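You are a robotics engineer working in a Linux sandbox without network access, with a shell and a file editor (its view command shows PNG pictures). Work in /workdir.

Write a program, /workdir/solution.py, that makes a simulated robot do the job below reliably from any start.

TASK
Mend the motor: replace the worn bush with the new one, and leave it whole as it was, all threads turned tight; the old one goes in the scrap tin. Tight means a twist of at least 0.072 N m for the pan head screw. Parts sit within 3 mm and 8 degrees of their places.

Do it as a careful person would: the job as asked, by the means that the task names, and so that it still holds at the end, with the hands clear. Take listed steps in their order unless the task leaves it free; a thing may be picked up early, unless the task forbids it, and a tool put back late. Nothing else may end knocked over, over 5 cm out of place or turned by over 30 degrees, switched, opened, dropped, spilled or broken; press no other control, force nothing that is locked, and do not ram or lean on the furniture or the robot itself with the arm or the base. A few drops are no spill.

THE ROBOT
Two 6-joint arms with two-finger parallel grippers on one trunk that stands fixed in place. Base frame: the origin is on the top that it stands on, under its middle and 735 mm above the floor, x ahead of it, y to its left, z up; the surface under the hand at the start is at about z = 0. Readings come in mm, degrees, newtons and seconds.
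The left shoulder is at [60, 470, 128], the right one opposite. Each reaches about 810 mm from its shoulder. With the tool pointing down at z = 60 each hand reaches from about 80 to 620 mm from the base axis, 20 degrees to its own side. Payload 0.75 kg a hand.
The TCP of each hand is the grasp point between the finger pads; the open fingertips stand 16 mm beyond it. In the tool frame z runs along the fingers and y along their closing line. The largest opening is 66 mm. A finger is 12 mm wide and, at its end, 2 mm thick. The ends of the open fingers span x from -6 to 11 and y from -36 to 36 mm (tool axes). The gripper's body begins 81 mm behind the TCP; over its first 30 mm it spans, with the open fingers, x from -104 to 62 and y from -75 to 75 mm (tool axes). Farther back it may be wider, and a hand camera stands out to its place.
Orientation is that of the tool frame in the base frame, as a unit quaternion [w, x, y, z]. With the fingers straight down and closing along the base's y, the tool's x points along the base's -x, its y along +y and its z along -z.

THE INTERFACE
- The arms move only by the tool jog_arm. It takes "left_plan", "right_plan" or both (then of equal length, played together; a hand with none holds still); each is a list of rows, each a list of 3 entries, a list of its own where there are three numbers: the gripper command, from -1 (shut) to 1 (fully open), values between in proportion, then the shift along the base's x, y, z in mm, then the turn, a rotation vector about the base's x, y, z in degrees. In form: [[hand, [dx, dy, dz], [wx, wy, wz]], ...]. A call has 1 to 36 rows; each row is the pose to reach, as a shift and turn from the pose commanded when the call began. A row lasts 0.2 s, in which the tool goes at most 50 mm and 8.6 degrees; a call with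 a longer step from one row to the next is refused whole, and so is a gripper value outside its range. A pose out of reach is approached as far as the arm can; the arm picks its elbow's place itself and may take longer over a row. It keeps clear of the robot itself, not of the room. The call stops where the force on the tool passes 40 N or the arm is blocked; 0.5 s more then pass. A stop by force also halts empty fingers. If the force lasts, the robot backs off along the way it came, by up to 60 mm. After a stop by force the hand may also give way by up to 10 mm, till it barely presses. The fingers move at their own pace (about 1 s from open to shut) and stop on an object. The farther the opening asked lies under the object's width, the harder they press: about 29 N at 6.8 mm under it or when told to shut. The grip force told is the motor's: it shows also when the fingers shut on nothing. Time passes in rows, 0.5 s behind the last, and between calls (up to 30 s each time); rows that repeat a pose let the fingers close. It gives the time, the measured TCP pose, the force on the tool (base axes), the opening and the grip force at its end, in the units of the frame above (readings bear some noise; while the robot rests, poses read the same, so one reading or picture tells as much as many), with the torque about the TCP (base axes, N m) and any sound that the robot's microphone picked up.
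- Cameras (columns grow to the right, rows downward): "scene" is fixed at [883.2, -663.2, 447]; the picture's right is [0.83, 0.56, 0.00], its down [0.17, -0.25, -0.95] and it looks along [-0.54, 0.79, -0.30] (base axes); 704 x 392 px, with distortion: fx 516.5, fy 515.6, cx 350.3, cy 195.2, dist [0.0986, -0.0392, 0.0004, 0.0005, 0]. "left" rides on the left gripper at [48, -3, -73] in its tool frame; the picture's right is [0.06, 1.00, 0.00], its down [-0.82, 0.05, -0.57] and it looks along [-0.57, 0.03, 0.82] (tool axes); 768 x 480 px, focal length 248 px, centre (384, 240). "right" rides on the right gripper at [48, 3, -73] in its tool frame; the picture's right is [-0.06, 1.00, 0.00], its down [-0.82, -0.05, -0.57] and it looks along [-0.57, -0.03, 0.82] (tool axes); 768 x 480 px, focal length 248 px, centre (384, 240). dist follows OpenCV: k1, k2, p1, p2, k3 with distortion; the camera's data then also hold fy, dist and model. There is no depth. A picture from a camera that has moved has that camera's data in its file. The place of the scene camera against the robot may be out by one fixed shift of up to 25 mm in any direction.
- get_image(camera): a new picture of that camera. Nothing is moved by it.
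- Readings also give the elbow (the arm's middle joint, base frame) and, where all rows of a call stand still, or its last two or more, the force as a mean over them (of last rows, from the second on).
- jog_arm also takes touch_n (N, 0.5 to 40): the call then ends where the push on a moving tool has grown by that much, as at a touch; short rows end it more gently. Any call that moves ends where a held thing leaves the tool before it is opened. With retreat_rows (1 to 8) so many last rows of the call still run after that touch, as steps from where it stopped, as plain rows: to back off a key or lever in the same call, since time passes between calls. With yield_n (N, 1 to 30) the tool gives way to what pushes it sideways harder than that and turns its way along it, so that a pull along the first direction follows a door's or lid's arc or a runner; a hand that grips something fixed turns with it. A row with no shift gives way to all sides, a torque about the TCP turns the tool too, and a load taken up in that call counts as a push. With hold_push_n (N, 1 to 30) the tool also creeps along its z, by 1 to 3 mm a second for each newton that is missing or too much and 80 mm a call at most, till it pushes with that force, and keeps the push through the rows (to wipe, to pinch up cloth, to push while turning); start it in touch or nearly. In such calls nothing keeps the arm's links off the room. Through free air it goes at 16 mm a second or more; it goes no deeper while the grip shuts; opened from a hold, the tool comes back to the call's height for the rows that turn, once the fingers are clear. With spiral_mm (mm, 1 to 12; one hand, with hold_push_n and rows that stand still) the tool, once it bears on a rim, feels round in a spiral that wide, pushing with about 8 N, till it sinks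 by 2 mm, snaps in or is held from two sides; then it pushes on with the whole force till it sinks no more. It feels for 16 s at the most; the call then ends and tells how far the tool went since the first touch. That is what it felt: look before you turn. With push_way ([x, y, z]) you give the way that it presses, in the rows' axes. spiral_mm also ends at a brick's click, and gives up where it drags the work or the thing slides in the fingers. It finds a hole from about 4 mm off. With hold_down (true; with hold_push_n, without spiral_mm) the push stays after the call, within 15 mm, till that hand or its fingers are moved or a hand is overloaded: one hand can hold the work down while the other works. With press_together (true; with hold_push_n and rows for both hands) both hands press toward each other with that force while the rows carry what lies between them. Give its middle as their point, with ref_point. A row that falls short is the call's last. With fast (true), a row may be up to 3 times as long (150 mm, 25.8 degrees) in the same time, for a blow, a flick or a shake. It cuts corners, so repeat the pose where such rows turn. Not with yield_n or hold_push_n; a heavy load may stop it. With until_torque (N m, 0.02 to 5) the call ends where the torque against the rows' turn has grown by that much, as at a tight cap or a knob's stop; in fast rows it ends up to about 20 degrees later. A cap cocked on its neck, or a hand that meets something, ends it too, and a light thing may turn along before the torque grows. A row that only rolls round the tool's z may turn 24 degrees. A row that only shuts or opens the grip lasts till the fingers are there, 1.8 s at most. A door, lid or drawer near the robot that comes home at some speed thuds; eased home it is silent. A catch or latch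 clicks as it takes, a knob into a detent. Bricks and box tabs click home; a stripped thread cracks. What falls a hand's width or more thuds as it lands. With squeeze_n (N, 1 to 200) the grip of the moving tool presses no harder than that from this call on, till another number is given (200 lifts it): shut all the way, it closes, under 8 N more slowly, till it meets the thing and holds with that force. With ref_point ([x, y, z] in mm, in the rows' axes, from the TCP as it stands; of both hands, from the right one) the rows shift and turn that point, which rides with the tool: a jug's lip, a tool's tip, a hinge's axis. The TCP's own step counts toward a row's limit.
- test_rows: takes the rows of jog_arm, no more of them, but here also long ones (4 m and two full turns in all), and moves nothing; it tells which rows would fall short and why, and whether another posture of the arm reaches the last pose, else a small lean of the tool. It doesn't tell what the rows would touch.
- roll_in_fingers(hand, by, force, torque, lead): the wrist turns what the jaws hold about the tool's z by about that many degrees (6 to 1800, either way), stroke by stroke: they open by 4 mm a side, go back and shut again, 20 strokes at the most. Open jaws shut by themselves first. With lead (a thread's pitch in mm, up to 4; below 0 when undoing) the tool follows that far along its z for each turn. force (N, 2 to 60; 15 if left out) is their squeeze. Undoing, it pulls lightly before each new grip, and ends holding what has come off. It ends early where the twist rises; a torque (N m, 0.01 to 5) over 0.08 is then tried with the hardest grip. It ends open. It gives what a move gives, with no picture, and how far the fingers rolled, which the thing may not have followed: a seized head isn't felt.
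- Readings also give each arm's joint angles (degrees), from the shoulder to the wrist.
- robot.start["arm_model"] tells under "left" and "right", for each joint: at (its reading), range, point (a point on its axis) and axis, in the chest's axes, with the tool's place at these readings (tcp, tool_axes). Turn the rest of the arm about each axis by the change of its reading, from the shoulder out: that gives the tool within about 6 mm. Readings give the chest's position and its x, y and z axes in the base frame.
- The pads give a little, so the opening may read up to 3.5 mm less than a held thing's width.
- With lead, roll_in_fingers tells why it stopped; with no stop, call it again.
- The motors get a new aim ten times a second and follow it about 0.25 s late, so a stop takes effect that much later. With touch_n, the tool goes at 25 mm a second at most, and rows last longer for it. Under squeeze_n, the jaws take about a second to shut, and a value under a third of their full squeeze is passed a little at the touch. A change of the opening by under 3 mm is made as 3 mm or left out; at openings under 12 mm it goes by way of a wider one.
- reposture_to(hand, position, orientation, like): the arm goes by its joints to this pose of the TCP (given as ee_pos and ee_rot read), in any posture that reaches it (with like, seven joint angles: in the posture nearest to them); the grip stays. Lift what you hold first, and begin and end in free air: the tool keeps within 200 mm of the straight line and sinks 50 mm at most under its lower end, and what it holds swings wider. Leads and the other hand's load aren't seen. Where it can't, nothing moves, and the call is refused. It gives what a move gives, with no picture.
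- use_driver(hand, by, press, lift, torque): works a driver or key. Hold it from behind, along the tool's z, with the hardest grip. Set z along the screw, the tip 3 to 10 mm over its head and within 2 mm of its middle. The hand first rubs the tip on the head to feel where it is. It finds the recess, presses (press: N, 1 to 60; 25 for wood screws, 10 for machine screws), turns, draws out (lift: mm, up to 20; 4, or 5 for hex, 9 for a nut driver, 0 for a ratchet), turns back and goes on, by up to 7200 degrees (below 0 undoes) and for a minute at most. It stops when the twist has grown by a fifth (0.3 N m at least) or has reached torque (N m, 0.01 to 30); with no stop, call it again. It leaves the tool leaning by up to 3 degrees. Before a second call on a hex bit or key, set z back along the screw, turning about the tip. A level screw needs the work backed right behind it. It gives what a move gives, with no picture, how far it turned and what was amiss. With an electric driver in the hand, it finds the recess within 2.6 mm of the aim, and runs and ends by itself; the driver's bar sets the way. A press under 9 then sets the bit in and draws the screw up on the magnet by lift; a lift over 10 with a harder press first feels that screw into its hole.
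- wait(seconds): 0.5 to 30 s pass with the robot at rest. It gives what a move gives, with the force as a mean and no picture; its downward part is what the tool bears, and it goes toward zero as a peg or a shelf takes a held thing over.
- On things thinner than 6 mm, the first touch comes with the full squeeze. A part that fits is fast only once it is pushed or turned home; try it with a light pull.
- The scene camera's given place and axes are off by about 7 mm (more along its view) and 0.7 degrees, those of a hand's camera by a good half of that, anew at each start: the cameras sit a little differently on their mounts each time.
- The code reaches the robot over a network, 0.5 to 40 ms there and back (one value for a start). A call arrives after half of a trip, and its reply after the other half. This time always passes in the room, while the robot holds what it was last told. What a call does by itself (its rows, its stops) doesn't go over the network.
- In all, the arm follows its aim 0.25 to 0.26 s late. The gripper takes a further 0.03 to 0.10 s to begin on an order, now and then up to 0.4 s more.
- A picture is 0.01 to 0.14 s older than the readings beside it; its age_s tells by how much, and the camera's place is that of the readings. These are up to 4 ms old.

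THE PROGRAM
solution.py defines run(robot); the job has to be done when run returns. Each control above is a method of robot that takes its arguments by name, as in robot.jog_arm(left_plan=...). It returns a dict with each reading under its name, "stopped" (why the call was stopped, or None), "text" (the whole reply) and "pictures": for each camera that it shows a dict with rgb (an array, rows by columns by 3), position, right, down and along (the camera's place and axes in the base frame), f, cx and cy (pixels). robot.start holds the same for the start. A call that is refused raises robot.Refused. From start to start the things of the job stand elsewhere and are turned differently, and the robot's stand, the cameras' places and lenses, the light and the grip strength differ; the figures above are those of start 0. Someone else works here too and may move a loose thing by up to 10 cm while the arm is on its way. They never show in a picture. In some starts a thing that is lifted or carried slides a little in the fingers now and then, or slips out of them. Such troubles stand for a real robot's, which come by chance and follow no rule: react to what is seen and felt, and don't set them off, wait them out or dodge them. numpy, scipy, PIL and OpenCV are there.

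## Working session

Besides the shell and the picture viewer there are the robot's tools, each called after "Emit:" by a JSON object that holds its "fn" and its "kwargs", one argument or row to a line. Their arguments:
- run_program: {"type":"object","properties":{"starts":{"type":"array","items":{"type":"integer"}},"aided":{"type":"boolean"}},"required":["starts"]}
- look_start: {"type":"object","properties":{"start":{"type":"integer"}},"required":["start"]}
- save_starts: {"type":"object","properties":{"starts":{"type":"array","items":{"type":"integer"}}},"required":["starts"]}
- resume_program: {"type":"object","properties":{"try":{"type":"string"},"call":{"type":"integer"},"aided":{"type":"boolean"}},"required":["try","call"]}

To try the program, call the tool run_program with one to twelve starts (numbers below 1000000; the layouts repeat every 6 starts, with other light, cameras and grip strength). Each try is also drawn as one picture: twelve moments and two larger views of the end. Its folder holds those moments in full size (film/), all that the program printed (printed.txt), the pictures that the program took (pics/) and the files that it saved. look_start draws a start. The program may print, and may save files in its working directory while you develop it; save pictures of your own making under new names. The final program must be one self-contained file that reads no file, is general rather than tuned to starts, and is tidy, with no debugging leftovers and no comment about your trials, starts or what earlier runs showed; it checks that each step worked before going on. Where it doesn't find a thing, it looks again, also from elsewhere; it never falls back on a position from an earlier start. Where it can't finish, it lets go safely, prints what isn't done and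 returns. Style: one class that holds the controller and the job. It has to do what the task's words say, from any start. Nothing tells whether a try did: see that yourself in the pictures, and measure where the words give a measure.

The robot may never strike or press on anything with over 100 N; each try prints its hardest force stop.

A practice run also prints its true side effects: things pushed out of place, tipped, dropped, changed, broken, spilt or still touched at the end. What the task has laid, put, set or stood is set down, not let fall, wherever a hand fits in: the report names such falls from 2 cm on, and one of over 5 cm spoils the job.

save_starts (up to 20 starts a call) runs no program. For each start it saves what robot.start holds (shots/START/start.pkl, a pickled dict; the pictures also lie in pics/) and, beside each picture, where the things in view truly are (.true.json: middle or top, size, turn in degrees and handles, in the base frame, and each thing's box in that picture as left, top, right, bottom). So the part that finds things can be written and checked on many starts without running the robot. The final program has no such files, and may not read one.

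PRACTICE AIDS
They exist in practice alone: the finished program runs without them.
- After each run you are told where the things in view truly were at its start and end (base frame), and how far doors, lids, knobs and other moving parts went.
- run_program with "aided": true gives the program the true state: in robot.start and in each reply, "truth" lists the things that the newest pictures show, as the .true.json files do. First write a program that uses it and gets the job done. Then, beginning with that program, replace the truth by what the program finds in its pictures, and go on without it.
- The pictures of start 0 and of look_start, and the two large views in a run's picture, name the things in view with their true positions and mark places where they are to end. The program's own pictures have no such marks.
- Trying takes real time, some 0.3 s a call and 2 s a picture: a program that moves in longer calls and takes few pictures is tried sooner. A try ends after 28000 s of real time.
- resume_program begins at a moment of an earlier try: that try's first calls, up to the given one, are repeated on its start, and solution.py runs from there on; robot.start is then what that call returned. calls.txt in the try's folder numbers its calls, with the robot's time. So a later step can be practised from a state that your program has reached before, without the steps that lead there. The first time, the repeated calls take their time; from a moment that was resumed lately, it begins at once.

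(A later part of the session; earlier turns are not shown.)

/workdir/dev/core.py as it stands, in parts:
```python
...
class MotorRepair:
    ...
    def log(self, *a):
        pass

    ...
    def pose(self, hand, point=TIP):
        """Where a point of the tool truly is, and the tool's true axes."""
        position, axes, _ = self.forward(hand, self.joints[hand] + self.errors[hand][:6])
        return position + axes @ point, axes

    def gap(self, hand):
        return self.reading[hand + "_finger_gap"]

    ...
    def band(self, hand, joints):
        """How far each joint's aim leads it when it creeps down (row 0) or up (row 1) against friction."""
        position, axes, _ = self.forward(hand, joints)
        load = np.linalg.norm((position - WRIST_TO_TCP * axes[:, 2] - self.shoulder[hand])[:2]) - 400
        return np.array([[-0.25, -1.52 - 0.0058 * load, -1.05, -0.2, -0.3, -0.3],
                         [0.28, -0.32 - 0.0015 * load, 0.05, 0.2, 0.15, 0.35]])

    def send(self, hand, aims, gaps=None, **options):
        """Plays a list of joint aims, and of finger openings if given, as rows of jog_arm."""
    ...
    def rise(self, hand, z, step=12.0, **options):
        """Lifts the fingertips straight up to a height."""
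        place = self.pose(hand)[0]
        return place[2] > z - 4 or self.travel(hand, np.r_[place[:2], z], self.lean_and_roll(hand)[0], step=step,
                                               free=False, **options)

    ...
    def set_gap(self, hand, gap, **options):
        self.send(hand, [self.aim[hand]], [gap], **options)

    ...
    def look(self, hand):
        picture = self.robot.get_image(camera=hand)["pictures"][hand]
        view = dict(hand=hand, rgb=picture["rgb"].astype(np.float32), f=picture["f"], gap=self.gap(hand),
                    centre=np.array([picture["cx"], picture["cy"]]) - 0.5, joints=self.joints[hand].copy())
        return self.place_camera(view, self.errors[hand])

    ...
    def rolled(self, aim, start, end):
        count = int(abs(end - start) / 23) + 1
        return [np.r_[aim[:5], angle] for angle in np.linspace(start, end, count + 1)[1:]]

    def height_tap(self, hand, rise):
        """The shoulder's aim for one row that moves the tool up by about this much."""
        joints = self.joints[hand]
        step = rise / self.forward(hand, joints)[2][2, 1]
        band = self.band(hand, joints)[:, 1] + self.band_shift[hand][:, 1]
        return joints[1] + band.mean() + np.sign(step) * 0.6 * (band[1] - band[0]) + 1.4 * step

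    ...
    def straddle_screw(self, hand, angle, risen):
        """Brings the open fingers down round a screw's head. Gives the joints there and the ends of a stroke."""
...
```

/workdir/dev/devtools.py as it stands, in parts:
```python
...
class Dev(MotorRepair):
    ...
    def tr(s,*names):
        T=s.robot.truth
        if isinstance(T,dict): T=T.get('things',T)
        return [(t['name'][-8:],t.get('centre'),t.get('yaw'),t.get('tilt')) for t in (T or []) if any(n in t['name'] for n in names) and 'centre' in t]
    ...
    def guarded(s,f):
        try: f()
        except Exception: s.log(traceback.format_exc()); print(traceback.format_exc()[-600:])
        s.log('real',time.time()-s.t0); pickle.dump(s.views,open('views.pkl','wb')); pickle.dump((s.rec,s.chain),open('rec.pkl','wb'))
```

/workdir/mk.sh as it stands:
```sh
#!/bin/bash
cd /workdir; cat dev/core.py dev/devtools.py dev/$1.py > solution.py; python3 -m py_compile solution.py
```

Emit:
{"fn": "resume_program", "kwargs": {
  "try": "022_start0",
  "call": 320,
  "aided": true
}}

```text
start 0: the program ran to its end; ended at 896 s after 116 calls; force stops 0; side effects: none; picture: runs/023_start0/film.png
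truly, at the start (base frame, mm): new bush middle [480.0, 100.0, 22.0], turned 90.0 degrees; vented end cap middle [430.0, -50.0, 104.0], turned 90.0 degrees; pan head screw middle [405.0, -75.0, 110.0], turned 90.0 degrees; pan head screw middle [455.0, -75.0, 110.0], turned 90.0 degrees; pan head screw middle [455.0, -25.0, 110.0], turned 90.0 degrees; scrap tin top [390.0, 250.0, 16.0], turned 90.0 degrees; motor leaflet middle [170.0, -113.0, 133.0], turned 88.0 degrees; customer motor middle [415.0, -50.0, 87.0], turned 90.0 degrees; motor service board middle [460.0, -50.0, 19.0], turned 90.0 degrees; scrap tin middle [390.0, 250.0, 23.0], turned 90.0 degrees; service screwdriver middle [560.0, 240.0, 27.0], turned -90.0 degrees
truly, at the end (base frame, mm): new bush middle [480.0, 100.0, 22.0], turned 90.0 degrees; vented end cap middle [430.0, -50.0, 104.0], turned 89.0 degrees; pan head screw middle [405.0, -25.0, 115.0], turned -146.0 degrees; pan head screw middle [405.0, -76.0, 110.0], turned -103.0 degrees; pan head screw middle [455.0, -77.0, 115.0], turned -71.0 degrees; pan head screw middle [456.0, -26.0, 115.0], turned 79.0 degrees; scrap tin top [390.0, 250.0, 16.0], turned 90.0 degrees; customer motor middle [416.0, -51.0, 87.0], turned 89.0 degrees; motor service board middle [460.0, -50.0, 19.0], turned 90.0 degrees; scrap tin middle [390.0, 250.0, 23.0], turned 90.0 degrees; motor leaflet middle [170.0, -113.0, 133.0], turned 88.0 degrees; service screwdriver middle [560.0, 240.0, 27.0], turned -90.0 degrees; swing gear board middle [428.0, -107.0, -261.0], turned 90.0 degrees
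```

```bash
cd /workdir && ./L 400 | sed 's/^\[[0-9]* //; s/  */ /g' | grep -v "settle "; cat runs/023*/printed.txt | tail -5 | cut -c1-600
```

```text
757s] settled 2 [ 0.52 0.39 0.22 0.39 -0.32 0.14]
758s] screw 225 [401.22 -72.82 115. ] 0.0 [-75.41 84.59] [0.92 0.47 3.69]
762s] free fwd tau -0.060 lag 0.48 gap 15.4 0.1 z 2.7 
764s] free back tau 0.070 lag -0.44 gap 15.4 0.0 z 2.4 
767s] free fwd tau -0.050 lag 0.48 gap 15.4 0.0 z 2.5 
769s] free back tau 0.030 lag -0.42 gap 15.4 0.1 z 3.1 
773s] grip 5.5 tau -0.060 lag 0.40 gap 7.9 8.9 z 3.3 
780s] grip 5.5 tau -0.060 lag 0.48 gap 7.9 20.4 z 0.8 
785s] grip 5.5 tau -0.050 lag 0.35 gap 8.0 20.1 z 1.2 
792s] grip 5.5 tau -0.050 lag 0.27 gap 8.0 20.3 z 0.3 
798s] grip 5.5 tau -0.030 lag 0.45 gap 8.0 20.4 z 0.8 
804s] grip 5.5 tau -0.090 lag 0.38 gap 8.0 20.1 z 0.8 
810s] grip 5.5 tau -0.070 lag 0.47 gap 8.0 20.0 z 1.3 
817s] grip 5.5 tau -0.060 lag 0.18 gap 7.7 18.5 z 1.6 
822s] grip 5.5 tau -0.030 lag 0.56 gap 7.6 21.6 z 1.6 [([405.0, -76.0, 110.0], 74.0, 0)]
829s] grip 5.5 tau -0.050 lag 0.43 gap 7.6 21.7 z 3.1 [([405.0, -76.0, 110.0], 2.0, 0)]
836s] grip 5.5 tau -0.050 lag 0.15 gap 7.7 19.8 z 2.4 [([405.0, -76.0, 110.0], -64.0, 0)]
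842s] grip 5.5 tau -0.030 lag 0.38 gap 7.6 20.5 z 2.5 [([405.0, -76.0, 110.0], -88.0, 0)]
848s] STOP stopped in row 7 (right hand): the held thing left the tool; the commanded pose is now the measured one
849s] grip 5.5 tau -0.010 lag 0.02 gap 5.3 0.2 z 4.1 [([405.0, -76.0, 110.0], -88.0, 0)]
855s] grip 5.5 tau -0.080 lag 0.30 gap 8.3 10.1 z 1.8 [([405.0, -76.0, 110.0], -88.0, 0)]
861s] grip 0 tau -0.050 lag 0.35 gap 7.4 29.3 z 1.3 [([405.0, -76.0, 110.0], -101.0, 0)]
867s] grip 0 tau -0.070 lag 0.48 gap 7.4 29.1 z 1.7 [([405.0, -76.0, 110.0], -101.0, 0)]
873s] grip 0 tau -0.070 lag 0.36 gap 7.4 29.2 z 1.9 [([405.0, -76.0, 110.0], -102.0, 0)]
880s] grip 0 tau -0.070 lag 0.35 gap 7.4 29.2 z 1.9 [([405.0, -76.0, 110.0], -102.0, 0)]
886s] grip 0 tau -0.050 lag 0.47 gap 7.4 28.7 z 2.1 [([405.0, -76.0, 110.0], -103.0, 0)]
894s] grip 0 tau -0.060 lag 0.28 gap 7.4 28.7 z 2.7 [([405.0, -76.0, 110.0], -103.0, 0)]
896s] CHECKPOINT tight call 436
896s] real 162.95
```

```bash
cd /workdir
cat > dev/exp12.py <<'EOF'

def run(robot):
    s=Dev(robot,'/workdir/runs/023_start0/ck_tight.pkl'); s.guarded(lambda: go(s))
def st(s):
    return [t[1:] for t in s.tr('head') if t[1][0]<430 and t[1][1]<-50]
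def go(s):
    h='right'; ang=225
    s.set_gap(h,19); s.rise(h,130)
    q,ends,lean=s.straddle_screw(h,ang,0); a,b=q[5]-15,q[5]+15
    rest=q+(s.band(h,q)+s.band_shift[h]).mean(0)
    s.set_gap(h,15); s.send(h,[np.r_[rest[:5],s.aim[h][5]]]+s.rolled(rest,s.aim[h][5],a))
    for g,T in [(15,.02),(15,.04),(15,.06),(15,.08),(0,.06),(0,.08),(0,.1),(0,.12),(0,.15),(0,.2),(0,.25),(0,.3),(0,.1),(0,.15)]:
        e=np.r_[rest[:5],a]
        for k in range(3):
            z=s.pose(h)[0][2]
            if not 115.3<z<116.2:
                t=e.copy(); t[1]=s.height_tap(h,115.7-z); s.send(h,[t,e])
        s.set_gap(h,g); z=s.pose(h)[0][2]; gap=s.gap(h)
        ok=s.send(h,[np.r_[rest[:5],x] for x in np.linspace(a,b,7)[1:]],until_torque=T)
        s.log(g,T,ok,'turned',s.joints[h][5]-a,'z',z-115,gap)
        s.set_gap(h,15); s.send(h,[np.r_[rest[:5],s.aim[h][5]]]+s.rolled(rest,s.aim[h][5],a))
    s.look(h); s.log(st(s))
EOF
./mk.sh exp12
```

```text
(no output)
```

Emit:
{"fn": "resume_program", "kwargs": {
  "try": "023_start0",
  "call": 436,
  "aided": true
}}

```text
start 0: the program ran to its end; ended at 1003 s after 90 calls; force stops 0; side effects: none; picture: runs/024_start0/film.png
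truly, at the start (base frame, mm): new bush middle [480.0, 100.0, 22.0], turned 90.0 degrees; vented end cap middle [430.0, -50.0, 104.0], turned 90.0 degrees; pan head screw middle [405.0, -75.0, 110.0], turned 90.0 degrees; pan head screw middle [455.0, -75.0, 110.0], turned 90.0 degrees; pan head screw middle [455.0, -25.0, 110.0], turned 90.0 degrees; scrap tin top [390.0, 250.0, 16.0], turned 90.0 degrees; motor leaflet middle [170.0, -113.0, 133.0], turned 88.0 degrees; customer motor middle [415.0, -50.0, 87.0], turned 90.0 degrees; motor service board middle [460.0, -50.0, 19.0], turned 90.0 degrees; scrap tin middle [390.0, 250.0, 23.0], turned 90.0 degrees; service screwdriver middle [560.0, 240.0, 27.0], turned -90.0 degrees
truly, at the end (base frame, mm): new bush middle [480.0, 100.0, 22.0], turned 90.0 degrees; oil slinger middle [430.0, -51.0, 114.0], turned 77.0 degrees; vented end cap middle [430.0, -50.0, 104.0], turned 89.0 degrees; pan head screw middle [405.0, -76.0, 110.0], turned -110.0 degrees; pan head screw middle [455.0, -77.0, 115.0], turned -71.0 degrees; pan head screw middle [456.0, -26.0, 115.0], turned 78.0 degrees; scrap tin top [390.0, 250.0, 16.0], turned 90.0 degrees; customer motor middle [415.0, -51.0, 87.0], turned 89.0 degrees; motor service board middle [460.0, -50.0, 19.0], turned 90.0 degrees; scrap tin middle [390.0, 250.0, 23.0], turned 90.0 degrees; motor leaflet middle [170.0, -113.0, 133.0], turned 88.0 degrees; service screwdriver middle [560.0, 240.0, 27.0], turned -90.0 degrees; swing gear board middle [428.0, -107.0, -261.0], turned 90.0 degrees
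```

```bash
cd /workdir && ./L 400 | sed 's/^\[[0-9]* //; s/  */ /g' | grep -v "settle "
```

```text
902s] settled 1 [ 0.59 -0.07 1.13 -0.09 -0.15 -0.03]
903s] screw 225 [401.22 -72.82 115. ] 0.0 [-75.41 84.59] [ 0.56 -0.54 2.95]
911s] 15 0.02 True turned 29.52 z 1.39 14.5
919s] 15 0.04 True turned 29.52 z 2.02 14.5
925s] 15 0.06 True turned 29.51 z 1.0 14.5
930s] 15 0.08 True turned 29.51 z 1.31 14.5
936s] STOP stopped in row 3 (right hand): the torque grew by the amount asked; the commanded pose is now the measured one
936s] 0 0.06 False turned 11.75 z 1.27 7.4
944s] STOP stopped in row 4 (right hand): the torque grew by the amount asked; the commanded pose is now the measured one
944s] 0 0.08 False turned 16.65 z 1.66 7.4
952s] 0 0.1 True turned 29.52 z 0.81 7.4
958s] 0 0.12 True turned 29.45 z 0.98 7.4
966s] 0 0.15 True turned 29.42 z 1.39 7.4
973s] 0 0.2 True turned 29.64 z 0.89 7.4
978s] 0 0.25 True turned 29.6 z 0.86 7.4
985s] 0 0.3 True turned 29.43 z 1.2 7.4
992s] 0 0.1 True turned 29.36 z 0.28 7.9
1000s] 0 0.15 True turned 29.42 z 1.36 7.4
1003s] [([405.0, -76.0, 110.0], -110.0, 0)]
1003s] real 91.7
```

```bash
cd /workdir; ls; ls dev runs; wc -l dev/core.py
```

```text
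L
__pycache__
dev
mk.sh
pics
runs
shots
solution.py
start0
dev:
an1.py
an2.py
an3.py
an4.py
an5.py
an6.py
an7.py
an8.py
an9.py
base0.py
base1.py
core.py
devtools.py
exp1.py
exp10.py
exp11.py
exp12.py
exp2.py
exp3.py
exp4.py
exp5.py
exp6.py
exp7.py
exp8.py
exp9.py
kin.py
view.py

runs:
002_start0
003_start0
004_start0
006_start0
006_start1
006_start2
007_start0
008_start0
009_start0
010_start0
011_start0
012_start1
012_start12
012_start20
012_start8
013_start0
014_start0
014_start1
014_start2
015_start0
016_start0
017_start0
018_start0
019_start0
020_start0
021_start0
022_start0
023_start0
024_start0
565 dev/core.py
```

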